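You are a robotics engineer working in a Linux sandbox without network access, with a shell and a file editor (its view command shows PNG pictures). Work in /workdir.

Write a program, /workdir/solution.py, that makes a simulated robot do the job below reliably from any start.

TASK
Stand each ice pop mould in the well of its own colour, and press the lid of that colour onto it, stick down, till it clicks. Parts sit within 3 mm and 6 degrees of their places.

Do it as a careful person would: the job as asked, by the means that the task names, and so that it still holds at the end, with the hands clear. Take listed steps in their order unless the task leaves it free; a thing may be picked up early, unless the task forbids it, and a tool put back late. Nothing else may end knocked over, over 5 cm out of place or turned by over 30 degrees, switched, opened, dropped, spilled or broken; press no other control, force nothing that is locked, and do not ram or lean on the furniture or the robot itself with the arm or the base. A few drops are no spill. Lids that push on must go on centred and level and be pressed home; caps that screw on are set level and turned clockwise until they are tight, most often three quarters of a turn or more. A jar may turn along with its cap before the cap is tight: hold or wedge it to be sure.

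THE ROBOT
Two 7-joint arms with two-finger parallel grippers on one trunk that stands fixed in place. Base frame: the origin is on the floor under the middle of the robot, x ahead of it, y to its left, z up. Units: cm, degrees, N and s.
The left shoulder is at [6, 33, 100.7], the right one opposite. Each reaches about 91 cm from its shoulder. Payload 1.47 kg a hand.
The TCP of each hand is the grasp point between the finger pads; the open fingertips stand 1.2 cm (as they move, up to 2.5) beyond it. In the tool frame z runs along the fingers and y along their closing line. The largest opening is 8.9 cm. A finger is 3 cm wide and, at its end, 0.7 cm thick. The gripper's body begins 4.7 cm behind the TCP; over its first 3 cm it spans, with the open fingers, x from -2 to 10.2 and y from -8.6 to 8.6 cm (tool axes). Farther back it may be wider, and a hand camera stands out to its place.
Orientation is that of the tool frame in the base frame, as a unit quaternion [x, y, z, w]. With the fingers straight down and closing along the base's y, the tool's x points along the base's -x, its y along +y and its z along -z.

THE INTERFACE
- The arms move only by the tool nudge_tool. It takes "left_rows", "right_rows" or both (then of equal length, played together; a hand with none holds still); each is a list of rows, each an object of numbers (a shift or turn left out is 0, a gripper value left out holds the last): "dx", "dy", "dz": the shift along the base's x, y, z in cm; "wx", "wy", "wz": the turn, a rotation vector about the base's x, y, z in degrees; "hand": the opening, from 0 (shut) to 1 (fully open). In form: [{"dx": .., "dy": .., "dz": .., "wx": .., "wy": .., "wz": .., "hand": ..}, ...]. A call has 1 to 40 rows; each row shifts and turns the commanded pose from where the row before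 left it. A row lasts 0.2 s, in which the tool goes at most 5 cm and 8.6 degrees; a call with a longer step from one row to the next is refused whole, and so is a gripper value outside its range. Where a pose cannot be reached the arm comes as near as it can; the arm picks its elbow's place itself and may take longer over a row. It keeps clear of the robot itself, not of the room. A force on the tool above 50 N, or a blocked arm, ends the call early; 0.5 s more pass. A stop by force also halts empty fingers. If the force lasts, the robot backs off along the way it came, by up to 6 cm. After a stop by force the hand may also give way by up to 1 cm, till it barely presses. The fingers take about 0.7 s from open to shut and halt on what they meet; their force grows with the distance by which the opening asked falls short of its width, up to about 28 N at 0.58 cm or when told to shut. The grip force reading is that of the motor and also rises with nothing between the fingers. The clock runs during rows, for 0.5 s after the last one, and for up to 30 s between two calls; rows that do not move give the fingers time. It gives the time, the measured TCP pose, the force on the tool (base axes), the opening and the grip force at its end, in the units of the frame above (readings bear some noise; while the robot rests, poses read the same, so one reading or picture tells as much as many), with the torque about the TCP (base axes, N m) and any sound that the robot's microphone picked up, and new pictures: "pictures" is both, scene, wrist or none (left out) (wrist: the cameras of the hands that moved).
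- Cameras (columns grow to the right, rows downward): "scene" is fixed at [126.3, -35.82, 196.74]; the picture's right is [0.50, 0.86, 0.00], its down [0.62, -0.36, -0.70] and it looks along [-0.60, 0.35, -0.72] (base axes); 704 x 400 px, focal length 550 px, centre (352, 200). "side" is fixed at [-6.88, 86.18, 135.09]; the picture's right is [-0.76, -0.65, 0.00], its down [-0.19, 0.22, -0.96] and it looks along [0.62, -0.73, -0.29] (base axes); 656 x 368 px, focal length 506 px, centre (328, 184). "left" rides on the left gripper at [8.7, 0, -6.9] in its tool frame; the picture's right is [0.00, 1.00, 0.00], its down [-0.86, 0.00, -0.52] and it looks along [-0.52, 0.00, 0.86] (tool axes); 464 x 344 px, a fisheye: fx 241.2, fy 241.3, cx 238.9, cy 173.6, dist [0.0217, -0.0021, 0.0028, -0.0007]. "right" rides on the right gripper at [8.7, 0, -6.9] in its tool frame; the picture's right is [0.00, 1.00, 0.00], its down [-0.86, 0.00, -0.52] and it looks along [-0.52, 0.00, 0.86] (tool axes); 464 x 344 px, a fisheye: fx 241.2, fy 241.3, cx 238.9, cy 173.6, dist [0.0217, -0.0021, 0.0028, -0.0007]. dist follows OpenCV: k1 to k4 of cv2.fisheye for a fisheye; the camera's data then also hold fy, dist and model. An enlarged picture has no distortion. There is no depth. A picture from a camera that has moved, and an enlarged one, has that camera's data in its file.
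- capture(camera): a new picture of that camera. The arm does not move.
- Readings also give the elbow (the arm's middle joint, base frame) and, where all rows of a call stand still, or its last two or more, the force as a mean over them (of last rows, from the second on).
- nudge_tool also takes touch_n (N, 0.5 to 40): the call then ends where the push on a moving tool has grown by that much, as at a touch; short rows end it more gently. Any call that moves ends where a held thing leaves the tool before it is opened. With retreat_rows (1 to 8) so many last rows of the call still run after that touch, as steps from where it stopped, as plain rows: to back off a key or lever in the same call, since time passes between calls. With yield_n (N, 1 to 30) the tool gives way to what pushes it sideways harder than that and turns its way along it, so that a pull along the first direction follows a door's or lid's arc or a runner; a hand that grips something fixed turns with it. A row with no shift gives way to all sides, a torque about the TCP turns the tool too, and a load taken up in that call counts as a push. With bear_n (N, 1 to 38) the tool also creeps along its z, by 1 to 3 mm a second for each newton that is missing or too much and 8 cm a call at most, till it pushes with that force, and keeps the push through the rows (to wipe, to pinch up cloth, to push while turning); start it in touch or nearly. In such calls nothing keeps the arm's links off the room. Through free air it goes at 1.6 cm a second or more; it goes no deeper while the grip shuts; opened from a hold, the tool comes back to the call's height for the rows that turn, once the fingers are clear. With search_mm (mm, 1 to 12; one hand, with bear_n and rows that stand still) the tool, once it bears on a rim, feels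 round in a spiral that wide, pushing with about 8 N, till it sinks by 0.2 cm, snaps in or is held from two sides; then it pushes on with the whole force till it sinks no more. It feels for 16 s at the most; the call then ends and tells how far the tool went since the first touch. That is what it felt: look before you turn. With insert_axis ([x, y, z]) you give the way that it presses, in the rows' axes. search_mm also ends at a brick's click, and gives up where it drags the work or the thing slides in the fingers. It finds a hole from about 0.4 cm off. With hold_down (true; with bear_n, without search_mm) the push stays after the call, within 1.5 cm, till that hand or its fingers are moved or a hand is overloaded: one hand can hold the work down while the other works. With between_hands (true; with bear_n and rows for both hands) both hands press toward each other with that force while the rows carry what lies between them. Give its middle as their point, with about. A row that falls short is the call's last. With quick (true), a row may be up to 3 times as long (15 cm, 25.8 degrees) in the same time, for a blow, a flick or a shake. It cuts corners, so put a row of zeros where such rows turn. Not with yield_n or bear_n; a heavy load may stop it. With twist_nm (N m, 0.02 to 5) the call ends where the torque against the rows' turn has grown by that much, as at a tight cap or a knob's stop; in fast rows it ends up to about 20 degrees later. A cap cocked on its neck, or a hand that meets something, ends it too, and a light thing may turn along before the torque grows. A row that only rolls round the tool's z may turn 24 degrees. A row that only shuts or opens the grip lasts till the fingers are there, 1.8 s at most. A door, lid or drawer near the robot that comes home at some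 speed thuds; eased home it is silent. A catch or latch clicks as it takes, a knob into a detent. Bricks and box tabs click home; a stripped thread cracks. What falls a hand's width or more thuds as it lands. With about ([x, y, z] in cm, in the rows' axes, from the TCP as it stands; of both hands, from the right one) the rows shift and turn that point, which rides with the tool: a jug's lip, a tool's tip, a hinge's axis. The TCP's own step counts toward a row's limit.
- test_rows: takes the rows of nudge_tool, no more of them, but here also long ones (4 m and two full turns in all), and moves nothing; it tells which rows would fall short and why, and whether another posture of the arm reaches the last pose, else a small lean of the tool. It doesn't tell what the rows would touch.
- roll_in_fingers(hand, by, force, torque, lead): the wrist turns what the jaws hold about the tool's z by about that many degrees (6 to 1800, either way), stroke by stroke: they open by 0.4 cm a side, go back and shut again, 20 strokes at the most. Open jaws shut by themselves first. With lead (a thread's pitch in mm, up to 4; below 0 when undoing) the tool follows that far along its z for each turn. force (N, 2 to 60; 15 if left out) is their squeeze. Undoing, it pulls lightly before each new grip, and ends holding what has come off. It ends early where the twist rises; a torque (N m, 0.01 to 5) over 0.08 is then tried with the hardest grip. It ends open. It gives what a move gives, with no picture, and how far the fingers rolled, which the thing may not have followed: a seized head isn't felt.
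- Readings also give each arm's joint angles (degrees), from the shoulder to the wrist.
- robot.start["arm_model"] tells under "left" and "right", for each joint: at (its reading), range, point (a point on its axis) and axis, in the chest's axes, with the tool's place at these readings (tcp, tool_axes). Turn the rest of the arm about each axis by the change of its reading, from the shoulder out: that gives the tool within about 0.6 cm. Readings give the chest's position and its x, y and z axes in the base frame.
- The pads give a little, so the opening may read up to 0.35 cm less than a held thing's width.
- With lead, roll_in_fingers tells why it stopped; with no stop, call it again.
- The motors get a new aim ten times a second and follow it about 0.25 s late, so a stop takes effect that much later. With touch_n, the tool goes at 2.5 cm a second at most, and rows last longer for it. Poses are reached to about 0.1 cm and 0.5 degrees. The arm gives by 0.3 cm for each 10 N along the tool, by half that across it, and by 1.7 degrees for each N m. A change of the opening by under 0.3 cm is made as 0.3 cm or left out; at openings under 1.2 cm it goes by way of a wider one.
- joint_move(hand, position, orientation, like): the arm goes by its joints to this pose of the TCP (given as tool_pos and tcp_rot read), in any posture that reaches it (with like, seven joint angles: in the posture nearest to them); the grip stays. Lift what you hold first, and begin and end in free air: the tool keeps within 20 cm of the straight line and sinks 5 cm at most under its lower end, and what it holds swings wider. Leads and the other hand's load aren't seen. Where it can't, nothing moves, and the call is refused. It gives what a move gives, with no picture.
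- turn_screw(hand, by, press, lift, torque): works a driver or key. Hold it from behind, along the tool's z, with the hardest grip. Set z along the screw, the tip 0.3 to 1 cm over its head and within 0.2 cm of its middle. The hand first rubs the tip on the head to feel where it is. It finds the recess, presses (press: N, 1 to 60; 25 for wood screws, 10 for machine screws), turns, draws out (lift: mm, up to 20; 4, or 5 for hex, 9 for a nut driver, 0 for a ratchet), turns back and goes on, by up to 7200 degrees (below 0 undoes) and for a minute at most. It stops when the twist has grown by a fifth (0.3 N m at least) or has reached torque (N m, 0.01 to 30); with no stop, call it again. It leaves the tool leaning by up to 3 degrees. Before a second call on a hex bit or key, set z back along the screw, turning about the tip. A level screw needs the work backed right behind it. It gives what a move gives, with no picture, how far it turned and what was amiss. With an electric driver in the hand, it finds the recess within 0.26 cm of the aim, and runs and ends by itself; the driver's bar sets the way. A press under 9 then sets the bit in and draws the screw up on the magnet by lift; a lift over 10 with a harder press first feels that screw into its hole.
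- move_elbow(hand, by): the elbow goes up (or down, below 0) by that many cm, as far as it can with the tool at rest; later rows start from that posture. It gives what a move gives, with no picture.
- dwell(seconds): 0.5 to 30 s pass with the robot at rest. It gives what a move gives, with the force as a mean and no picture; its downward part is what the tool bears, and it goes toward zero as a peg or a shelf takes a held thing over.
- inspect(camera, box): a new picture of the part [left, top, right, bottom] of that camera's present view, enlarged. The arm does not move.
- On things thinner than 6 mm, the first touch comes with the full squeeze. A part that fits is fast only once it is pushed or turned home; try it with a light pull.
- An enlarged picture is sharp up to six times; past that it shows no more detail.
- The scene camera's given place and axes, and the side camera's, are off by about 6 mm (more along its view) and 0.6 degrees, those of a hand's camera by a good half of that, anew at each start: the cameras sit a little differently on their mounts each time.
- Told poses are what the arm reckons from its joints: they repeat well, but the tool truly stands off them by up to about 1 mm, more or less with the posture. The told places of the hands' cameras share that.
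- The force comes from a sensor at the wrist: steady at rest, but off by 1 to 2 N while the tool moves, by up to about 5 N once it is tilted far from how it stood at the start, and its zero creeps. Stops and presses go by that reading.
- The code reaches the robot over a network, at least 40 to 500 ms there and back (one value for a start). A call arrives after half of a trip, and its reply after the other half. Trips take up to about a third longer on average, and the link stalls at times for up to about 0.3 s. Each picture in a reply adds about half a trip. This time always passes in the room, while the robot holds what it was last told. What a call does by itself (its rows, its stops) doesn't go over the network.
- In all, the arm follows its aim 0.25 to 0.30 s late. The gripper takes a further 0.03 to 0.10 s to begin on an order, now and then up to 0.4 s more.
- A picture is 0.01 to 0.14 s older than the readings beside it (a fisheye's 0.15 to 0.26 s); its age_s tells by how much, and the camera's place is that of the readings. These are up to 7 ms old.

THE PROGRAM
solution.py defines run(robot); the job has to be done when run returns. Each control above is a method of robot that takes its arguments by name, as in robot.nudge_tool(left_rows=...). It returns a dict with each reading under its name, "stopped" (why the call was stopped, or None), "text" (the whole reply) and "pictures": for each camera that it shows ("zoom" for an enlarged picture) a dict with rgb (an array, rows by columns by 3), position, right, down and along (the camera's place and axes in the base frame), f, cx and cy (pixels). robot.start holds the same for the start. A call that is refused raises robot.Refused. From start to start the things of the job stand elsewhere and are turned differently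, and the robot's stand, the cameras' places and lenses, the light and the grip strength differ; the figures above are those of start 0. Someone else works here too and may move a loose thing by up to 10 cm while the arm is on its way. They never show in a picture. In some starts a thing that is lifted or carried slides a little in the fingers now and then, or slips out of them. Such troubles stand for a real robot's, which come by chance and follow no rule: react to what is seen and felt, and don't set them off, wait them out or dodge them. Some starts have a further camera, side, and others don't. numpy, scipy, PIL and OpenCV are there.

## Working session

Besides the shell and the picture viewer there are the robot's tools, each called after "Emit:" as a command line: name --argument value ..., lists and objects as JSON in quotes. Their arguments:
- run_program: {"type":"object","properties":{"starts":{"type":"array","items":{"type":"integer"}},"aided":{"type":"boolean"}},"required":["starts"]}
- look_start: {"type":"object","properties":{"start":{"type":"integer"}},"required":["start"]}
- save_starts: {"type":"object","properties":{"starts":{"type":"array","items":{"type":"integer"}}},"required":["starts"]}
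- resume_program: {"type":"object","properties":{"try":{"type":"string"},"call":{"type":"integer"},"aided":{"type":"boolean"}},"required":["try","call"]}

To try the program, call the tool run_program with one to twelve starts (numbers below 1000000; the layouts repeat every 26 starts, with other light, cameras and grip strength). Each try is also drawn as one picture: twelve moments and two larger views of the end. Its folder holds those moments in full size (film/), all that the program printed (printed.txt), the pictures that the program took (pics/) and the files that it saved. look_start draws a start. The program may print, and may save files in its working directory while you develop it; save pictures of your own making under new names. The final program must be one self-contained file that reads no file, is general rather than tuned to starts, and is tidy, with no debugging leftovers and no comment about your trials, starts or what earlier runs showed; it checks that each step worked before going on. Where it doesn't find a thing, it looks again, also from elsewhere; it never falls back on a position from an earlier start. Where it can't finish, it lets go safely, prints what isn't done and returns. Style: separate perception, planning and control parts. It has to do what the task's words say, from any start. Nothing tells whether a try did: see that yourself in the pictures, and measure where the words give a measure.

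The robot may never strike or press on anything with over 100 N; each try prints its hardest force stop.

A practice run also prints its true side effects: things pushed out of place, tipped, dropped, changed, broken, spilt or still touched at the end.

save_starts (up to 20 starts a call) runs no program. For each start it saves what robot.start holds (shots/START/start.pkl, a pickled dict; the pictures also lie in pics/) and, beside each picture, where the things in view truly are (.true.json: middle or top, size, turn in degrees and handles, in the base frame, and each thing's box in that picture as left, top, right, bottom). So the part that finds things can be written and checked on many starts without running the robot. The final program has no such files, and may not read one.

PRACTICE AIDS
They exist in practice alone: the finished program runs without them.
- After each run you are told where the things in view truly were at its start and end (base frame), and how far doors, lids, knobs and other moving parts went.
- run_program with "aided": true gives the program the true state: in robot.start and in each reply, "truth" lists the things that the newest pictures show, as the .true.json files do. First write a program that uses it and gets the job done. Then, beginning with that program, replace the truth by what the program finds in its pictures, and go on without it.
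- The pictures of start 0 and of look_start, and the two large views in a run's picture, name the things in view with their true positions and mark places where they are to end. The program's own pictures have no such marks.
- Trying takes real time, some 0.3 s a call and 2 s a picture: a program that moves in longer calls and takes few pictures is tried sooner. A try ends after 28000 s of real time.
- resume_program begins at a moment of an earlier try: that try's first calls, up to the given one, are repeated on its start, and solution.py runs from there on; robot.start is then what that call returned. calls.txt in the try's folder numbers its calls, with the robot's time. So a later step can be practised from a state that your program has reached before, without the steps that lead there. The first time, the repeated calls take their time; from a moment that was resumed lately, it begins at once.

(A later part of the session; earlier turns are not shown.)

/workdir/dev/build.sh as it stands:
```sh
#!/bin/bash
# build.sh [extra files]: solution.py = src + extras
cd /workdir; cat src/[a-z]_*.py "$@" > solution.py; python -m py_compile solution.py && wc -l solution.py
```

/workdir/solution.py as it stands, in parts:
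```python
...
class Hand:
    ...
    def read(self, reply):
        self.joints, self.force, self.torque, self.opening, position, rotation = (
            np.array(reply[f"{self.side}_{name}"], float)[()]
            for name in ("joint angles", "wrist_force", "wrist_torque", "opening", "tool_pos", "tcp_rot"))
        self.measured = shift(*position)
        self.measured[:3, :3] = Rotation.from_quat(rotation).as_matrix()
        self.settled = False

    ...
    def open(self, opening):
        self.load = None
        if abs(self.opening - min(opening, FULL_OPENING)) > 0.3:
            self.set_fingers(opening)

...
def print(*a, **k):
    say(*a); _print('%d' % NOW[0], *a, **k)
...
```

```bash
cd /workdir; for n in 3 7 10 14 16 18; do echo == $n; grep -A9 FLANGE runs/025_start$n/log.txt | grep -E "FLANGE|grip|PLAN|Setback|load \[" | cut -c1-130; done
```

```text
== 3
 263.4 c136 FLANGE ('lid', 'yellow')
 267.1 c138    grip 1.04 of 1.03 [0.2 0.3 0.3]
 268.8 c139 PLAN ('lid', 'yellow') Handover  2.18 3.79 [0. 0. 1.] [ 59.53  -3.69 115.23] [ 0.45 -0.   -0.89] [  34.    9.    0.   
 282.8 c143       load [-0.01 -0.01 -0.04 -0.04 -0.01  0.15]
 293.7 c146    grip 3.82 of 3.79 [2.5 0.4 1.3]
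 299.6 c149 PLAN ('lid', 'yellow') Visit  0.39 [ 56.7   11.55 102.42] [-0.16 -0.99  0.  ] [-0. -0. -1.] [ 61.2   11.55 111.12] [ 2
 408.8 c208 FLANGE ('lid', 'green')
 411.9 c210    grip 1.04 of 1.03 [ 0.4 -0.5 -0.1]
 414.0 c211 PLAN ('lid', 'green') Handover  2.57 3.79 [-0.   -0.26  0.97] [ 60.06  -4.81 113.56] [ 0.31  0.4  -0.86] [23.  5.  0. 
 420.0 c214       load [ 0.09 -0.02  0.04  0.61  0.04 -0.03]
 426.4 c217    grip 3.74 of 3.79 [-1.1 -0.5  0.1]
 430.9 c220 PLAN ('lid', 'green') Visit  0.88 [ 55.97   7.26 102.73] [-0.16 -0.95  0.26] [-0.05 -0.26 -0.97] [ 61.2    7.26 114.41
 474.7 c242 FLANGE ('lid', 'red')
 478.0 c244    grip 1.04 of 1.03 [ 0.4 -0.5  0.1]
 480.9 c245 PLAN ('lid', 'red') Handover  2.14 3.79 [0. 0. 1.] [ 60.06  -4.81 113.56] [ 0.31  0.4  -0.86] [23.  5.  0. 93. 18. 55.
 486.6 c248       load [ 0.04  0.11  0.04  0.33 -0.51 -0.12]
 492.9 c251    grip 3.74 of 3.79 [-1.8  0.4  0.3]
 497.9 c254 PLAN ('lid', 'red') Visit  0.46 [ 57.45  15.93 102.42] [-0.17 -0.99  0.  ] [-0. -0. -1.] [ 61.2   15.93 114.11] [ 17. 
== 7
 586.7 c310 FLANGE ('lid', 'green')
 589.9 c312    grip 1.05 of 1.03 [ 0.4 -0.4 -0.5]
 592.2 c313 PLAN ('lid', 'green') Visit relay 0.07 [58.99  6.74 95.1 ] [0.79 0.53 0.3 ] [ 0.37 -0.02 -0.93] [ 58.99   6.74 110.08]
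 600.6 c316       load [-0.03  0.06  0.03  0.41 -0.4  -0.52]
 609.4 c321 PLAN ('lid', 'green') Fetch  6.40 left 1.0300000000000002 [59.03  6.72 95.2 ] [-0.79 -0.53 -0.3 ] [ 0.37 -0.02 -0.93] 
 621.7 c326 FLANGE ('lid', 'green')
 624.9 c328    grip 1.05 of 1.03 [-0.7 -1.1  2.1]
 626.7 c329 PLAN ('lid', 'green') Handover  2.25 3.79 [0.   0.26 0.97] [ 61.34   4.98 113.27] [ 0.25 -0.53 -0.81] [ 19.   8.   0. 
 634.9 c332       load [-0.13 -0.18  0.03 -0.02  0.06  0.14]
 641.4 c335    grip 3.76 of 3.79 [-1.2  0.8 -0.9]
 645.5 c338 PLAN ('lid', 'green') Visit  0.35 [ 56.01 -12.25 102.63] [-0.19 -0.95 -0.26] [ 0.05  0.25 -0.97] [ 60.86 -12.25 114.33
== 10
 537.1 c233 FLANGE ('lid', 'blue')
 541.1 c235    grip 1.09 of 1.03 [0.3 0.4 1.3]
 543.3 c236 PLAN ('lid', 'blue') Handover  2.21 3.79 [-0.   -0.26  0.97] [ 51.55   3.68 115.22] [ 0.45  0.   -0.89] [ 39.  -4.   0
 562.4 c240       load [-0.18  0.01  0.4   0.3   2.39  0.05]
 570.2 c243    grip 3.73 of 3.79 [ 3.4 -0.2 -0.2]
 576.0 c246 PLAN ('lid', 'blue') Visit  0.31 [ 61.64   0.14 102.73] [0.84 0.47 0.26] [ 0.23  0.13 -0.97] [ 61.64   0.14 114.4 ] [3
 620.5 c266 FLANGE ('lid', 'pink')
 624.5 c268    grip 1.06 of 1.03 [0.8 0.1 0.1]
 626.9 c269 PLAN ('lid', 'pink') Visit relay 0.52 [52.08  9.92 95.2 ] [-0.95 -0.06 -0.3 ] [ 0.31 -0.2  -0.93] [ 52.08   9.92 110.1
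 639.2 c273       load [ 0.08  0.06 -0.07  0.48 -0.67  0.87]
 666.6 c285 FLANGE ('lid', 'pink')
 671.4 c287    grip 1.06 of 1.03 [0.6 1.6 2.9]
 673.6 c288 PLAN ('lid', 'pink') Handover  2.66 3.79 [-0.   -0.47  0.88] [ 50.82   3.69 114.35] [ 0.71  0.   -0.71] [  42.  -13.  
 682.0 c291       load [ 0.09 -0.02 -0.07 -0.39  0.07 -0.15]
 689.3 c294    grip 3.76 of 3.79 [1.7 0.6 0. ]
 695.9 c297 PLAN ('lid', 'pink') Visit  0.38 [ 65.48   2.29 102.85] [0.77 0.43 0.47] [ 0.41  0.23 -0.88] [ 60.32  -0.77 114.53] [3
 741.4 c316 FLANGE ('lid', 'green')
 745.3 c318    grip 1.06 of 1.03 [0.6 0.2 0.4]
 748.0 c319 PLAN ('lid', 'green') Visit relay 0.04 [51.35  9.12 95.2 ] [0.79 0.53 0.3 ] [ 0.37 -0.02 -0.93] [ 51.35   9.12 110.19]
 759.9 c323       load [-0.01  0.04  0.02 -0.97 -0.43 -0.1 ]
 772.5 c328 PLAN ('lid', 'green') Fetch  6.12 left 1.0300000000000002 [52.36  9.72 95.22] [-0.87 -0.5  -0.  ] [ 0.11 -0.18 -0.98] 
 786.6 c333 FLANGE ('lid', 'green')
 790.1 c335    grip 1.09 of 1.03 [0.1 0.1 1.3]
 792.3 c336 PLAN ('lid', 'green') Handover  2.06 3.79 [-0.   -0.26  0.97] [ 53.22   4.77 113.47] [ 0.   -0.42 -0.91] [21.  6.  0. 
 802.1 c339       load [-0.17 -0.06  0.07 -2.55 -0.21 -0.2 ]
 810.7 c342    grip 3.76 of 3.79 [ 0.9 -0.4 -0.2]
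 816.0 c345 PLAN ('lid', 'green') Visit  0.21 [ 57.81  -2.02 102.72] [0.84 0.47 0.26] [ 0.23  0.13 -0.97] [ 57.81  -2.02 114.42] [
== 14
 438.7 c225 FLANGE ('lid', 'green')
 441.7 c227    grip 1.05 of 1.03 [ 0.2  0.3 -0.2]
 443.8 c228 PLAN ('lid', 'green') Handover  2.98 3.79 [-0.   -0.26  0.97] [ 52.22  -4.77 113.55] [-0.    0.42 -0.91] [22.  4.  0. 
 450.5 c231       load [-0.2  -0.14  0.04  0.63  0.47 -0.38]
 456.4 c234    grip 3.74 of 3.79 [ 1.2  0.2 -0.4]
 460.1 c237 PLAN ('lid', 'green') Visit  1.32 [ 47.84 -12.42 102.81] [-0.11 -0.96  0.26] [-0.03 -0.26 -0.97] [ 47.84 -12.42 114.49
 504.7 c257 FLANGE ('lid', 'pink')
 507.9 c259    grip 1.08 of 1.03 [0.3 1.  0.1]
 510.8 c260 PLAN ('lid', 'pink') Handover  4.33 3.79 [-0.   -0.47  0.88] [ 50.55  -3.69 115.31] [ 0.45 -0.   -0.89] [ 40.  -6.   0
 517.6 c263       load [-0.06 -0.18 -0.09  0.84  0.41 -0.59]
 523.5 c266    grip 3.74 of 3.79 [-0.4 -0.3 -0.3]
 528.4 c269 PLAN ('lid', 'pink') Visit  2.16 [ 46.79 -21.16 102.92] [-0.1  -0.88  0.47] [-0.06 -0.47 -0.88] [ 43.18 -16.36 114.6 ]
 571.1 c289 FLANGE ('lid', 'blue')
 574.1 c291    grip 1.05 of 1.03 [-0.4  0.3  1. ]
 576.2 c292 PLAN ('lid', 'blue') Visit relay 0.09 [50.47  6.   95.19] [ 0.  1. -0.] [ 0.21 -0.   -0.98] [ 50.47   6.   110.17] [ 4
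 590.4 c296       load [ 0.13  0.04 -0.12 -0.17  0.   -0.52]
 600.0 c301 PLAN ('lid', 'blue') Fetch  6.15 left 1.0300000000000002 [50.38  7.13 95.3 ] [-0.07 -0.95  0.3 ] [ 0.2  -0.31 -0.93] [
 613.7 c306 FLANGE ('lid', 'blue')
 616.8 c308    grip 1.05 of 1.03 [ 0.3  0.1 -0.2]
 618.6 c309 PLAN ('lid', 'blue') Handover  2.02 3.79 [0. 0. 1.] [ 51.09   4.81 113.64] [ 0.31 -0.4  -0.86] [ 28. -10.   0. 111.  1
 626.9 c312       load [ 0.1   0.05  0.13 -1.54 -0.03 -0.1 ]
 632.9 c315    grip 3.74 of 3.79 [0.  0.3 0.2]
 637.6 c318 PLAN ('lid', 'blue') Visit  0.32 [ 47.31 -16.79 102.5 ] [ 0.12  0.99 -0.  ] [-0. -0. -1.] [ 52.22 -16.79 114.19] [ 19.
== 16
 312.1 c173 FLANGE ('lid', 'red')
 315.3 c175    grip 1.05 of 1.03 [-0.1 -0.1  0.1]
 317.7 c176 PLAN ('lid', 'red') Handover  1.96 3.79 [0. 0. 1.] [ 50.2   -4.81 113.66] [ 0.31  0.4  -0.86] [ 28. -12.   0. 113.  15
 324.6 c179       load [ 0.03  0.02  0.19  0.01 -0.58  0.29]
 330.9 c182    grip 3.77 of 3.79 [-3.   0.9  0.5]
 334.9 c185 PLAN ('lid', 'red') Visit  0.33 [ 47.19  -4.12 102.53] [-0.13  0.99  0.  ] [-0.  0. -1.] [ 51.33  -4.12 111.22] [ 39. 
 365.3 c204 FLANGE ('lid', 'green')
 368.5 c206    grip 1.05 of 1.03 [-0.4 -0.1  0.3]
 370.7 c207 PLAN ('lid', 'green') Handover  2.24 3.79 [-0.   -0.26  0.97] [ 50.2   -4.81 113.66] [ 0.31  0.4  -0.86] [ 28. -12.   
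 377.5 c210       load [ 0.08  0.04  0.18  0.71 -0.01 -0.37]
 384.0 c213    grip 3.71 of 3.79 [-0.5  0.   0.1]
 388.9 c216 PLAN ('lid', 'green') Visit  0.58 [ 48.33 -12.85 102.83] [ 0.12 -0.96  0.26] [ 0.03 -0.26 -0.97] [ 51.33 -12.85 114.52
 567.2 c306 FLANGE ('lid', 'pink')
 570.7 c308    grip 1.05 of 1.03 [-0.6  0.   0. ]
 573.5 c309 PLAN ('lid', 'pink') Handover  3.66 3.79 [-0.   -0.47  0.88] [ 51.33  -4.77 113.57] [-0.    0.42 -0.91] [22.  2.  0. 9
 579.9 c312       load [ 0.09  0.    0.06  0.81 -0.16 -0.1 ]
 585.2 c315    grip 3.77 of 3.79 [-0.7 -0.2  0.5]
 589.4 c318 PLAN ('lid', 'pink') Visit  1.70 [ 49.46 -21.58 102.93] [ 0.11 -0.88  0.47] [ 0.06 -0.46 -0.88] [ 45.72 -16.88 114.63]
== 18
 472.1 c228 FLANGE ('lid', 'green')
 475.7 c230    grip 1.04 of 1.03 [-0.9  1.3  1. ]
 478.2 c231 PLAN ('lid', 'green') Handover  0.39 3.79 [0. 0. 1.] [ 52.62  -3.68 115.52] [ 0.31 -0.   -0.95] [ 36.   4.   0.  87. -
 484.4 c234       load [ 0.01  0.08 -0.1   0.61 -0.1   0.12]
 490.8 c237    grip 3.76 of 3.79 [-1.9  2.  -0.1]
 496.3 c240 PLAN ('lid', 'green') Visit  0.34 [ 54.24   3.64 102.49] [ 0.08 -1.   -0.  ] [-0.  0. -1.] [ 54.24   3.64 114.18] [ 31
 530.9 c259 FLANGE ('lid', 'blue')
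 534.2 c261    grip 1.08 of 1.03 [-0.2  1.1  0.2]
 537.4 c262 PLAN ('lid', 'blue') Handover  1.90 3.79 [-0.   -0.26  0.97] [ 53.75  -4.77 113.55] [-0.    0.42 -0.91] [21.  7.  0. 8
 543.5 c265       load [ 0.13  0.05 -0.13  1.78 -0.05  0.01]
 550.9 c268    grip 3.72 of 3.79 [-0.1  0.9  0. ]
 556.6 c271 PLAN ('lid', 'blue') Visit  0.30 [ 54.6   -0.75 102.8 ] [ 0.08 -0.96  0.26] [ 0.02 -0.26 -0.97] [ 54.6   -0.75 114.48]
 598.8 c291 FLANGE ('lid', 'pink')
 602.3 c293    grip 1.08 of 1.03 [-0.8  1.3  0.5]
 605.3 c294 PLAN ('lid', 'pink') Handover  2.14 3.79 [-0.   -0.26  0.97] [ 52.62  -4.81 113.63] [ 0.31  0.4  -0.86] [ 27.  -8.   0
 611.1 c297       load [ 0.09 -0.03 -0.    1.75  0.92  0.25]
 617.9 c300    grip 3.76 of 3.79 [0.2 0.5 0.4]
 623.1 c303 PLAN ('lid', 'pink') Visit  0.45 [ 54.96  -5.13 102.8 ] [ 0.08 -0.96  0.26] [ 0.02 -0.26 -0.97] [ 54.96  -5.13 114.48]
```

```bash
cd /workdir && awk '$1>540 && $1<600' runs/025_start116/log.txt | cut -c1-220; echo; awk '$1>530 && $1<582' runs/025_start108/log.txt | cut -c1-170; echo;  awk '$1>635 && $1<706' runs/025_start7/log.txt | cut -c1-170; grep -c SLID runs/025_*/log.txt | tr '\n' ' '
```

```text
 541.0 c202    feel left 0.80 off [ 0.09  0.    0.79 -0.03 -0.1  -0.26]
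 542.0 c203    set_on F [0.9 0.3 4.8]
 544.4 c204      dragged [  67.53  -17.17   94.96 -159.68   42.84   -5.33] F [-0.8  0.7  5.1]
 545.9 c206 PLAN ('mould', 'yellow') Fetch  4.93 right 4.25 [ 68.75 -16.96  93.32] [0.93 0.21 0.31] [ 0.3   0.07 -0.95] [ 68.75 -16.96 108.11] [15. 20.  0. 78. -1. 64.  2.] cpu 2.7
 552.9 c210     loose ('mould', 'yellow') p73 (array([ 67.47, -17.48,  91.45]), 'moved', array([-0.19, -0.14, -0.14]), 'turned 7', 'axis', array([-1.  , -0.09,  0.04])) 0.80/0.91 cpu 0.0
 557.7 c212    feel left 0.00 off [ 0.03 -0.03  0.07  0.04 -0.03  0.11]
 559.5 c213    grip 4.25 of 4.25 [0.5 0.2 0.4]
 561.5 c214 PLAN ('mould', 'yellow') Handover  3.43 4.56 [ 0.    0.64 -0.77] [ 59.69   1.54 114.58] [ 0.61  0.25 -0.75] [ 34.   3.   0. 102. -14.  35. 126.] cpu 1.4
 570.0 c217     measure_load ('mould', 'yellow') p74 [-0.16 -0.01  0.12 -0.32  0.1   0.63] 0.91 n1 cpu 0.1
 570.0 c217       load [-0.16 -0.01  0.12 -0.32  0.1   0.63]
 574.7 c219    feel left 0.00 off [ 0.03 -0.02  0.02 -0.15 -0.02 -0.  ]
 576.4 c220    grip 4.56 of 4.56 [-1.1 -1.2  0.4]
 582.3 c223 PLAN ('mould', 'yellow') Visit  0.71 [66.75 -8.62 99.26] [0.77 0.04 0.64] [ 0.64  0.03 -0.77] [ 66.75  -8.62 113.21] [ 42.  33.   0.  58. -31.  61.  53.] cpu 1.4
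 582.3 c223 Setback: the left hand has no clear way.
 582.3 c223 PLAN ('mould', 'yellow') Visit  2.86 [66.75 -8.62 99.26] [0.77 0.04 0.64] [ 0.64  0.03 -0.77] [ 61.8   -5.22 113.21] [ 42.  18.   0.  81. -33.  55.  57.] cpu 1.5
 582.3 c223 Setback: the left hand has no clear way.
 582.3 c223 PLAN ('mould', 'yellow') Visit  5.84 [66.75 -8.62 99.26] [0.77 0.04 0.64] [ 0.64  0.03 -0.77] [ 57.67  -2.4  113.21] [ 42.   7.   0.  94. -35.  53.  60.] cpu 1.5
 582.3 c223    via 1
 593.3 c227     measure_load ('mould', 'yellow') p76 [ 0.19 -0.04 -0.45  0.23  2.25 -0.03] 0.89 n1 cpu 0.1
 593.3 c227       load [ 0.19 -0.04 -0.45  0.23  2.25 -0.03]
 593.3 c228     measure_rack ('well', 'pink') p77 [ 0.06  0.05 -0.    0.   -0.   -0.01] 0.56 n5 cpu 1.3
 598.2 c230     slid_load ('mould', 'yellow') p78 [ 0.06  0.   -0.03  0.08  1.43  0.13] 0.84 n1 cpu 0.1

 531.6 c288      probe left [-0.04 -0.01  0.42] c [-0.66  0.69] F [-0.7 -0.1  9.8] open 2.16
 534.5 c290      probe left [-0.07 -0.02  0.43] c [1.02 0.02] F [0.1 0.7 8.5] open 2.16
 537.4 c292      probe left [0.01 0.07 0.41] c [0.79 0.27] F [0.1 0.6 8.8] open 2.16
 540.3 c294      probe left [0.02 0.11 0.4 ] c [ 1.26 -0.98] F [-0.4  1.3 10. ] open 2.16
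 543.2 c296      probe left [0.11 0.14 0.4 ] c [-1.09  1.99] F [-1.1 -0.3  9.9] open 2.16
 546.1 c298      probe left [-0.04  0.2   0.4 ] c [ 0.12 -0.52] F [-0.9  1.3  9.4] open 2.16
 549.0 c300      probe left [0.18 0.21 0.41] c [-2.01  2.1 ] F [-1.6  0.2  9.8] open 2.16
 551.9 c302      probe left [0.16 0.09 0.4 ] c [-0.54  2.2 ] F [-1.   0.5 10.1] open 2.16
 554.8 c304      probe left [-0.01  0.17  0.41] c [-0.35 -0.98] F [-1.6  1.8  9.5] open 2.16
 556.0 c305 Setback: the pink lid didn't click.
 557.6 c306 PLAN ('lid', 'pink') Visit  4.75 [ 49.48  -7.3  102.81] [-0.91  0.31 -0.26] [ 0.25 -0.07 -0.97] [ 57.08  -7.3  114.5 ] [  40.   30.    0.   51.   -6.   85. -1
 560.7 c309     measure_load ('lid', 'pink') p90 [ 0.08 -0.03 -0.05  0.2  -0.55  0.95] 0.77 n1 cpu 0.1
 560.7 c309       load [ 0.08 -0.03 -0.05  0.2  -0.55  0.95]
 560.7 c310     measure_seated ('mould', 'pink') p91 [ 0.03 -0.01 -0.01 -0.34  0.06  0.03] 0.94 n1 cpu 0.1
 563.7 c312     slid_load ('lid', 'pink') p92 [-0.01 -0.02 -0.01  0.12  0.31  0.92] 0.71 n1 cpu 0.1
 567.8 c313    feel left 0.00 off [ 0.1  -0.02 -0.01  0.03 -0.1   0.35]
 569.5 c314      probe left [-0.04 -0.02 -0.06] c [ 0.27 -1.62] F [-0.2  0.1  5. ] open 2.16
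 570.5 c315      press [ 49.59  -7.28 102.87  25.73 163.71  -3.17] F [ 0.3  0.5 12.1] open 2.16
 571.6 c316   ! nudge_tool ['heard: snap'] None
 571.6 c316      press [ 49.62  -7.3  102.75  25.73 163.72  -3.01] F [ 1.2 -0.2 21.3] open 2.16
 572.8 c317      press [ 49.63  -7.26 102.8   25.91 163.8   -3.34] F [ 0.8 -0.4  0.4] open 2.16
 576.3 c320     measure_seated ('lid', 'pink') p93 [-0.08  0.03  0.    0.13 -0.25 -0.79] 0.80 n1 cpu 0.1
 580.9 c321 All done.
 580.9 c321 cpu 102.927390692

 639.9 c334    feel left 0.00 off [-0.08  0.03  0.07  0.04  0.09  0.16]
 641.4 c335    grip 3.76 of 3.79 [-1.2  0.8 -0.9]
 645.5 c338 PLAN ('lid', 'green') Visit  0.35 [ 56.01 -12.25 102.63] [-0.19 -0.95 -0.26] [ 0.05  0.25 -0.97] [ 60.86 -12.25 114.33] [ 15.  19.   0.  66.  13.  88. 117.] c
 645.5 c338    via 1
 651.3 c342     measure_load ('lid', 'green') p108 [-0.36  0.03  0.71 -0.4   0.18  0.24] 0.67 n7 cpu 0.7
 651.3 c342       load [-0.36  0.03  0.71 -0.4   0.18  0.24]
 651.3 c343     measure_seated ('mould', 'green') p109 [ 0.08  0.02  0.    0.09 -0.28  0.05] 0.97 n1 cpu 0.1
 654.4 c345     slid_load ('lid', 'green') p110 [-0.03 -0.01  0.04 -0.1   0.19 -0.04] 0.53 n7 cpu 0.7
 659.1 c346    feel left 0.00 off [ 0.06  0.   -0.1  -0.04 -0.06 -0.05]
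 660.6 c347      probe right [ 0.07 -0.04  0.02] c [0.16 0.39] F [0.2 0.1 4.8] open 3.76
 661.6 c348      press [  55.93  -12.77  103.39 -105.9   129.17   13.83] F [-0.5  0.1 12.2] open 3.76
 662.6 c349      press [  55.92  -12.95  103.1  -105.78  129.57   13.83] F [-2.2 -3.  20.4] open 3.76
 663.8 c350      press [  55.85  -13.09  102.78 -105.82  129.82   13.86] F [-1.4 -3.3 27.4] open 3.72
 665.0 c351      press [  55.83  -13.46  102.64 -105.87  130.05   14.21] F [-3.  -4.6 37.6] open 3.80
 666.3 c352      press [  55.78  -13.48  102.69 -105.66  130.38   14.05] F [0.2 0.4 0. ] open 3.72
 666.3 c352 Setback: the green lid didn't click.
 668.3 c353 PLAN ('lid', 'green') Visit  3.05 [ 56.09 -11.72 103.22] [ 0.19  0.95 -0.26] [-0.06 -0.26 -0.96] [ 50.57 -14.07 114.92] [ 29.  14.   0.  69. -12. 108. -52.] c
 668.3 c353    via 1
 668.3 c353 REFUSED joint_move it found no way there; nothing moved
 682.3 c358     measure_load ('lid', 'green') p112 [  0.49   0.01  -1.01   0.52 -12.92  -0.34] 0.83 n8 cpu 0.7
 682.3 c358       load [  0.49   0.01  -1.01   0.52 -12.92  -0.34]
 682.3 c359     measure_seated ('mould', 'green') p113 [0.07 0.04 0.05 0.16 0.11 0.14] 0.96 n1 cpu 0.1
 682.3 c359 PLAN ('lid', 'green') Visit  1.05 [ 55.97 -12.24 102.23] [ 0.2   0.98 -0.04] [-0.01 -0.04 -1.  ] [ 55.97 -12.24 113.93] [ 23.  18.   0.  65.  -2.  98. -55.] c
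 687.1 c362     measure_load ('lid', 'green') p115 [-0.01 -0.    0.01  0.03  0.33 -0.11] 0.80 n1 cpu 0.1
 687.1 c362       load [-0.01 -0.    0.01  0.03  0.33 -0.11]
 687.1 c363     measure_seated ('mould', 'green') p116 [0.09 0.   0.07 0.09 0.04 0.09] 0.97 n1 cpu 0.1
 689.6 c365     slid_load ('lid', 'green') p117 [ 0.    0.01 -0.    0.02 -0.07  0.09] 0.77 n1 cpu 0.1
 693.7 c366    feel left 0.00 off [ 0.04 -0.07  0.06 -0.06 -0.24  0.14]
 695.2 c367      probe right [-0.06  0.04 -0.11] c [0.84 0.29] F [-0.4  0.   4.2] open 3.72
 696.2 c368      press [ 55.98 -12.26 102.36 138.4  112.86  -3.75] F [ 0.7 -0.5 11.8] open 3.72
 697.2 c369      press [ 56.02 -12.29 102.31 138.49 112.76  -3.75] F [-0.4 -0.8 22.7] open 3.72
 698.2 c370   ! nudge_tool ['heard: snap'] None
 698.2 c370      press [ 56.06 -12.3  102.24 138.49 112.76  -3.4 ] F [-0.1  0.1 29.2] open 3.72
 699.4 c371      press [ 56.05 -12.31 102.29 138.58 112.83  -3.75] F [0.4 0.1 0.6] open 3.72
 701.9 c374     measure_seated ('lid', 'green') p118 [ 0.02 -0.11  0.03 -0.08 -0.04 -0.07] 0.78 n1 cpu 0.1
 704.5 c375 All done.
 704.5 c375 cpu 142.063731684
runs/025_start10/log.txt:1 runs/025_start108/log.txt:0 runs/025_start109/log.txt:0 runs/025_start113/log.txt:0 runs/025_start115/log.txt:0 runs/025_start116/log.txt:0 runs/025_start117/log.txt:0 runs/025_start14/log.txt:0 runs/025_start16/log.txt:0 runs/025_start18/log.txt:0 runs/025_start3/log.txt:0 runs/025_start7/log.txt:0 
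```

```bash
cd /workdir && cat src/b_views.py src/e_arm.py
```

```text
# =============================================================================
# Perception: pictures
# =============================================================================

# Labels of pixels beyond the parts' colours; REDDISH may be red, or pink in the shade.
REDDISH, WOOD, PALE, UNKNOWN = range(5, 9)


def label_colours(rgb):
    """For each pixel the index of its part colour, or REDDISH, WOOD, PALE or UNKNOWN (dark)."""
    smooth = cv2.GaussianBlur(rgb.astype(np.float32) / 255, (0, 0), 0.7)
    hue, strength, value = cv2.split(cv2.cvtColor(smooth, cv2.COLOR_RGB2HSV))
    hue = np.where(hue > 290, hue - 360, hue)
    red = (hue > -4) & (hue < 16) & (strength > 0.55)
    tests = [(hue < 9) & (hue > -45) & (strength > 0.2) & ~red,
             (hue > 195) & (hue < 255) & (strength > 0.27),
             (hue > 66) & (hue < 160) & (strength > 0.3),
             (hue > 33) & (hue < 62) & (strength > np.clip(0.62 - (hue - 36) * 0.016, 0.42, 0.68)),
             red,
             red & (strength < 0.66)]
    labels = np.where((strength > 0.22) & (hue > 9) & (hue < 48), WOOD, PALE).astype(np.uint8)
    labels[value < 0.22] = UNKNOWN
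    for index, test in enumerate(tests):
        labels[test & (value > 0.13)] = index
    return labels


def shows(labels, colour):
    """Which of the labels go with the colour."""
    return (labels == COLOURS.index(colour)) | (labels == REDDISH) & (colour in ("pink", "red"))


def camera_pose(picture):
    axes = np.array([picture["right"], picture["down"], picture["along"]], float).T
    pose = shift(*picture["position"])
    pose[:3, :3] = Rotation.from_matrix(axes).as_matrix()
    return pose


class View:
    """A picture with its camera.

    `mount` corrects the camera's told pose; `screens` are parts of the robot in its way.
    """

    def __init__(self, picture, mount=np.eye(4), screens=()):
        self.rgb = np.asarray(picture["rgb"])
        self.size = np.array(self.rgb.shape[1::-1])
        self.told = camera_pose(picture)
        self.pose = self.told @ mount
        self.focal = np.array([picture["f"], picture.get("fy", picture["f"])], float)
        self.centre = np.array([picture["cx"], picture["cy"]], float) - 0.5
        self.fisheye = picture["dist"] if picture.get("model") == "fisheye" else None
        self.labels = label_colours(self.rgb)
        self.smooth = cv2.GaussianBlur(self.rgb.astype(np.float32), (0, 0), 0.8)
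        self.screens = list(screens)

    @property
    def eye(self):
        return self.pose[:3, 3]

    def project(self, points, pose=None):
        local = apply(inverse(self.pose if pose is None else pose), points)
        if self.fisheye is None:
            flat = local[..., :2] / np.maximum(local[..., 2:], 0.1)
        else:
            radius = np.maximum(np.linalg.norm(local[..., :2], axis=-1, keepdims=True), 1e-9)
            angle = np.arctan2(radius, local[..., 2:])
            bend = 1 + sum(k * angle ** (2 * n + 2) for n, k in enumerate(self.fisheye))
            flat = local[..., :2] / radius * angle * bend
        return flat * self.focal + self.centre

    def contains(self, pixels, border=0.0):
        return ((pixels >= border) & (pixels <= self.size - 1 - border)).all(-1)

    def pixels_per_cm(self, points):
        return self.focal[0] / np.linalg.norm(points - self.eye, axis=-1)

    def outlines(self, solids):
        """The convex outline of each (solid, pose), in eighths of a pixel."""
        pixels = self.project(np.array([apply(pose, solid.corners) for solid, pose in solids]))
        return [cv2.convexHull(corners) for corners in np.round(8 * np.clip(pixels, -4000, 4000)).astype(np.int32)]

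    def silhouette(self, solids, grow=0):
        """Mask of the pixels that the (solid, pose) cover."""
        mask = np.zeros(self.labels.shape, np.uint8)
        for outline in self.outlines(solids) if solids else ():
            cv2.fillConvexPoly(mask, outline, 1, shift=3)
        return cv2.dilate(mask, np.ones((2 * grow + 1, 2 * grow + 1), np.uint8)) > 0


# =============================================================================
# Perception: finding a body by its silhouette
# =============================================================================

Match = namedtuple("Match", "score share pose")


class Search:
    """Finds bodies in some views; the pixels of the `known` pieces count for nothing."""
    CELL = 0.5
    XS, YS, ZS = np.arange(32, 92, CELL), np.arange(-62, 56, CELL), np.arange(0.5, 13, 1.0)

    def __init__(self, views, known=()):
        self.views = views
        self.labels, self.cells = [], {}
        for view in views:
            coloured = (view.labels < WOOD).astype(np.uint8)
            blurred = cv2.dilate(coloured, cv2.getStructuringElement(cv2.MORPH_CROSS, (3, 3))) > coloured
            self.labels.append(np.where(view.silhouette(view.screens) | blurred, UNKNOWN, view.labels))
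        self.explain(known)

    def explain(self, pieces):
        for view, labels in zip(self.views, self.labels):
            for piece in pieces:
                grow = min(int(0.25 * view.pixels_per_cm(piece.pose[:3, 3])), 20)
                covered = view.silhouette(solids_of([piece]), grow)
                labels[covered & (self.votes(piece)[labels] > 0)] = UNKNOWN

    def branch(self):
        """A copy that can be told of pieces without changing this search."""
        branch = copy.copy(self)
        branch.labels = [labels.copy() for labels in self.labels]
        return branch

    @staticmethod
    def votes(piece):
        """What each label says for the piece being there."""
        votes = np.array([-0.25] * WOOD + [-1.0, -0.05 if piece.kind == "well" else -0.6, -0.03])
        votes[COLOURS.index(piece.colour)] = 1.0
        if piece.colour == "red":
            votes[[REDDISH, COLOURS.index("pink")]] = 1.0, 0.5  # its gloss looks pink
        if piece.colour == "pink":
            votes[[REDDISH, COLOURS.index("red")]] = 0.4, -1.5
        return votes.astype(np.float32)

    def cover(self, pieces):
        """Area (cm2) that speaks for the pieces less that against them, and their seen area."""
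        score = area = 0.0
        for view, labels in zip(self.views, self.labels):
            for piece in pieces:
                outlines = view.outlines(solids_of([piece]))
                corners = np.concatenate(outlines)[:, 0] // 8
                low, high = np.maximum(corners.min(0), 0), np.minimum(corners.max(0) + 2, view.size)
                if (high <= low).any():
                    continue
                mask = np.zeros((high - low)[::-1], np.uint8)
                for outline in outlines:
                    cv2.fillConvexPoly(mask, outline - 8 * low.astype(np.int32), 1, shift=3)
                counts = np.bincount(labels[low[1]:high[1], low[0]:high[0]][mask > 0], minlength=UNKNOWN + 1)
                scale = view.pixels_per_cm(piece.pose[:3, 3]) ** -2
                score += scale * counts @ self.votes(piece)
                area += scale * counts[:UNKNOWN].sum()
        return score, area

    def polish(self, body, pose, steps):
        """Take the given steps, and ever smaller ones, while the silhouette fits better."""
        best = self.cover(placed(body, pose))[0]
        for size in (1.0, 0.5, 0.2):
            for _ in range(10):
                before = best
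                for step in size * np.r_[steps, -steps]:
                    trial = nudged(pose, step)
                    score = self.cover(placed(body, trial))[0]
                    if score > best:
                        best, pose = score, trial
                if best == before:
                    break
        return pose

    def candidates(self, body, table, headings, count):
        """The best poses on a grid over the table, judged by points within the body."""
        if table not in self.cells:
            grid = np.stack(np.meshgrid(table + self.ZS, self.XS, self.YS, indexing="ij"), -1)[..., [1, 2, 0]]
            pixels = [np.round(view.project(grid)) for view in self.views]
            seen = [view.contains(at) for view, at in zip(self.views, pixels)]
            self.cells[table] = [(inside, at[inside].astype(int).T) for inside, at in zip(seen, pixels)]
        scores = np.zeros((len(headings), len(self.XS), len(self.YS)), np.float32)
        for piece in body:
            field = np.zeros((len(self.ZS), len(self.XS), len(self.YS)), np.float32)
            for labels, (seen, (u, v)) in zip(self.labels, self.cells[table]):
                field[seen] += self.votes(piece)[labels[v, u]]
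            points = apply(piece.pose, np.concatenate(
                [solid.centre + share * (solid.corners[3::7] - solid.centre)
                 for solid in piece.solids for share in (0.4, 0.85)]))
            for score, angle in zip(scores, headings):
                for x, y, z in apply(turn(z=angle), points):
                    layer = field[int(np.clip(z, 0, len(self.ZS) - 1))]
                    score += np.roll(layer, (-round(x / self.CELL), -round(y / self.CELL)), (0, 1))
        poses = []
        for _ in range(count):
            k, i, j = np.unravel_index(scores.argmax(), scores.shape)
            if scores[k, i, j] <= 0:
                break
            poses.append(shift(self.XS[i], self.YS[j], table) @ turn(z=headings[k]))
            scores[:, max(i - 6, 0):i + 7, max(j - 6, 0):j + 7] = 0
        return poses

    def match(self, body, pose):
        score, area = self.cover(placed(body, pose))
        return Match(score, score / max(area, 6.0), pose)

    def lean(self, piece):
        """The best match near the piece's pose, free of the table."""
        frame = shift(*piece.middle())
        centred = piece.moved(inverse(frame))
        return self.match([Piece(*piece.part)], self.polish([centred], frame, np.diag([0.8] * 3 + [12] * 3)) @ centred.pose)

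    def matches(self, body, table, rest=np.eye(4), sweep=180):
        """Matches of the body, resting as `rest`, at the likeliest places on the table."""
        resting = placed(body, rest)
        span = max(np.linalg.norm(piece.corners()[:, :2], axis=1).max() for piece in resting)
        steps = np.diag([0.6, 0.6, 0, 0, 0, np.degrees(0.6 / span)])[[0, 1, 5]]
        for pose in self.candidates(resting, table, np.arange(0, sweep, 12.0), 4):
            pose = self.polish(resting, pose, steps[:2])
            turned = [pose @ turn(z=angle) for angle in np.arange(0, sweep, 20)]
            pose = self.polish(resting, max(turned, key=lambda trial: self.match(resting, trial).score), steps)
            yield self.match(body, pose @ rest)


# =============================================================================
# Planning: the arms' kinematics
# =============================================================================

class Arm:
    """Kinematics of one arm, for many postures at a time."""
    STIFFNESS = np.array([1500, 1500, 1000, 1000, 1000, 800, 800])  # of the joints, N m a radian
    TOOL_GIVE = np.diag([0.015, 0.015, 0.03])                       # cm for each N, in the tool's axes

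    def __init__(self, start, side):
        model = start["arm_model"][side]
        chest = shift(*start["chest position"])
        chest[:3, :3] = np.array(start["chest axes"]).T
        self.rest, self.limits = np.array(model["at"]), np.array(model["range"])
        self.points, self.axes = apply(chest, model["point"]), unit(np.array(model["axis"]) @ chest[:3, :3].T)
        self.tool = shift(*apply(chest, model["tcp"]))
        self.tool[:3, :3] = Rotation.from_matrix(chest[:3, :3] @ np.array(model["tool_axes"]).T).as_matrix()
        self.shoulder = self.points[0]
        posture = np.array([-22.0, -12, 0, 88, 0, 100, 0])
        self.parked = self.forward(posture)[0][0], posture

    def may_reach(self, pose):
        return np.linalg.norm(pose[:3, 3] - 25 * pose[:3, 2] - self.shoulder) < 74

    def forward(self, joints):
        """Tool poses of the postures, and a point on each joint's axis and its direction."""
        joints = np.atleast_2d(joints)
        poses, points, axes = np.tile(np.eye(4), (len(joints), 1, 1)), [], []
        for point, axis, angles in zip(self.points, self.axes, np.radians(joints - self.rest).T):
            points.append(poses[:, :3, :3] @ point + poses[:, :3, 3])
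            axes.append(poses[:, :3, :3] @ axis)
            cross, angles = np.cross(np.eye(3), axis), angles[:, None, None]
            link = np.tile(np.eye(4), (len(joints), 1, 1))
            link[:, :3, :3] += np.sin(angles) * cross + (1 - np.cos(angles)) * (cross @ cross)
            link[:, :3, 3] = point - link[:, :3, :3] @ point
            poses = poses @ link
        return poses @ self.tool, np.stack(points, 1), np.stack(axes, 1)

    def give(self, joints):
        """The step (cm, degrees) by which the tool gives way, as a matrix on the force."""
        (tool,), (points,), (axes,) = self.forward(joints)
        levers = np.cross(axes, tool[:3, 3] - points)
        bends = levers / 100 / self.STIFFNESS[:, None]
        return np.r_[levers.T @ bends + tool[:3, :3] @ self.TOOL_GIVE @ tool[:3, :3].T, np.degrees(axes.T @ bends)]

    def sweep(self, start, end):
        """Tool poses on the joints' way from one posture to another."""
        count = int(np.abs((end - start) * [1, 1, 1, 1, 0.5, 0.5, 0.2]).max() / 1.5) + 2
        return self.forward(np.linspace(start, end, count))[0]

    def solve(self, poses, leeway=0.0):
        """Postures with the elbow straight up that reach the poses, and their strain."""
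        poses = np.reshape(poses, (-1, 4, 4))
        wrist = poses[:, :3, 3] - 25 * poses[:, :3, 2] - self.shoulder
        joints = np.tile([0.0, 15, 0, 80, 0, 80, 0], (len(poses), 1))
        joints[:, 0] = np.degrees(np.arctan2(wrist[:, 1], wrist[:, 0])) * np.sign(self.axes[0, 2])
        for tries in range(28):
            tools, points, axes = self.forward(joints)
            twist = Rotation.from_matrix(poses[:, :3, :3] @ tools[:, :3, :3].transpose(0, 2, 1)).as_rotvec()
            roll = (twist * axes[:, 6]).sum(1)
            error = np.c_[(poses[:, :3, 3] - tools[:, :3, 3]) / 30, twist]
            jacobian = np.concatenate([np.cross(axes, tools[:, None, :3, 3] - points) / 30, axes], 2)
            jacobian[:, 2] = 0
            normal = jacobian.transpose(0, 2, 1) @ jacobian + 1e-3 * np.eye(6)
            step = (jacobian @ np.linalg.solve(normal, error[..., None]))[..., 0]
            step *= np.minimum(1, 0.35 / np.maximum(np.abs(step[:, :6]).max(1, keepdims=True), 1e-9))
            step[np.abs(roll) > 0.8] = np.eye(7)[6] * roll[np.abs(roll) > 0.8, None]
            joints += np.degrees(step)
            joints[:, 3] = np.clip(joints[:, 3], 30, 175)
            if ((np.abs(step).max(1) < 1e-4) | (joints[:, 3] == 30) & (tries > 12)).all():
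                break
        joints[:, 6] = wrapped(joints[:, 6])
        return joints, np.where(np.linalg.norm(error, axis=1) < 2e-3, self.strain(joints, leeway), np.inf)

    def strain(self, joints, leeway):
        """0 for an easy posture; more near a limit, the other shoulder, a stretched elbow or a straight wrist."""
        to_limit = np.minimum(joints - self.limits[:, 0], self.limits[:, 1] - joints).min(1)
        slack = np.stack([(to_limit - 10) / 30, (joints[:, 3] - 42) / 25, (joints[:, 5] - 15) / 25,
                          (135 - np.abs(joints[:, 4])) / 30, (joints[:, 1] + 50) / 30, (68 - joints[:, 0]) / 15])
        return np.where(slack.min(0) < -leeway, np.inf, (np.maximum(1 - slack, 0) ** 2).sum(0))
```

```bash
cd /workdir && dev/build.sh && python3 - <<'EOF'
import ast,re,collections
s=open('solution.py').read(); t=ast.parse(s)
names=collections.Counter(re.findall(r'[A-Za-z_]\w*',s))
defs=set()
for n in ast.walk(t):
    if isinstance(n,(ast.FunctionDef,ast.ClassDef)):
        defs.add(n.name)
        if isinstance(n,ast.FunctionDef):
            used={x.id for x in ast.walk(n) if isinstance(x,ast.Name) and isinstance(x.ctx,ast.Load)}
            for a in n.args.args:
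                if a.arg not in used and a.arg not in('self','cls'): print('unused arg',n.name,a.arg)
            for x in ast.walk(n):
                if isinstance(x,ast.Name) and isinstance(x.ctx,ast.Store) and x.id not in used and x.id!='_': print('unused local',n.name,x.id)
    elif isinstance(n,ast.Name) and isinstance(n.ctx,ast.Store): defs.add(n.id)
    elif isinstance(n,ast.Attribute) and isinstance(n.ctx,ast.Store): defs.add(n.attr)
print('once:',[d for d in defs if names[d]<2])
print('long:',[(i+1,len(l)) for i,l in enumerate(s.split('\n')) if len(l)>120])
print([l for l in s.split('\n') if re.search(r'\b(trial|start \d|run \d|debug|TODO|open\(|pickle|truth)',l)])
EOF
grep -n "print(" solution.py
```

```text
2076 solution.py
unused local candidates score
unused local candidates score
once: []
long: [(468, 124), (1050, 124), (1225, 121), (1232, 123), (1291, 125), (1369, 122), (1403, 129), (1407, 123), (1408, 127), (1440, 124)]
['                    trial = nudged(pose, step)', '                    score = self.cover(placed(body, trial))[0]', '                        best, pose = score, trial', '            pose = self.polish(resting, max(turned, key=lambda trial: self.match(resting, trial).score), steps)', '        def misses(trial):', '            body_pose, camera_poses = poses_of(trial)', '               key=lambda trial: search.cover([load.moved(trial)])[0])', '    def open(self, opening):', '            self.open(width + PICK_PLAY)', '        hand.open(grasp.width + PICK_PLAY)', '            hand.open(opening)', '            hand.open(0.0)', '        giver.open(giver.opening + PICK_PLAY)', '        hand.open(hand.opening + PICK_PLAY)', '        hand.open(hand.opening + RELEASE_PLAY)']
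2059:                print(f"Setback: {setback}.")
2076:    print("Not done: " + ", ".join(f"{colour} {kind}" for kind, colour in undone) if undone else "All done.")
```

```bash
cd /workdir && cp solution.py tmp/before.py && python3 - <<'EOF'
def sub(path, old, new):
    s = open(path).read(); assert s.count(old) == 1, (path, old, s.count(old)); open(path, 'w').write(s.replace(old, new))
L=open('solution.py').read().split('\n')
for i,l in enumerate(L):
    if len(l)>120: print(i+1,l); 
EOF
```

```text
468         return self.match([Piece(*piece.part)], self.polish([centred], frame, np.diag([0.8] * 3 + [12] * 3)) @ centred.pose)
1050         return max(np.minimum(points[:, 0] - self.far_edge, 2 * (self.table + self.CLUTTER_HEIGHT - points[:, 2])).max(), 0)
1225         """Lists of stops that end at the pose: the direct way, then by stops higher up, then by stops nearer as well."""
1232             first, middle, last = ([stop] if strain < np.inf else [] for *stop, strain in zip(vias, *hand.arm.solve(vias)))
1291                  + self.scene.exposure(ways[:, 0], load) * EXPOSURE_COST + self.doubts(ways[:, 0]) + self.doubts(ways[:, 2]))
1369             if around.headroom(tools, hand.opening, hand.load) > 1.2 and np.isfinite(hand.arm.solve(tools[::3])[1]).all():
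1403                      + 0.08 * (offers[:, 2, 3] - offers[:, 2, 3].min()) + self.scene.exposure(gives[:, 0], load) * EXPOSURE_COST)
1407                 if min(obstacles.headroom(gives[k], width + PICK_PLAY, load), obstacles.headroom(poses[k], opening)) > 2.5:
1408                     best = Handover(costs[k], postures[k, 0], gives[k, 0], waits[k, 1], poses[k, 1], grasp._replace(pose=take))
1440                 if plan and self.onward(self.other(hand), load_of(hand.load.part, plan.grasp), grasp.width, relays, takers):
```

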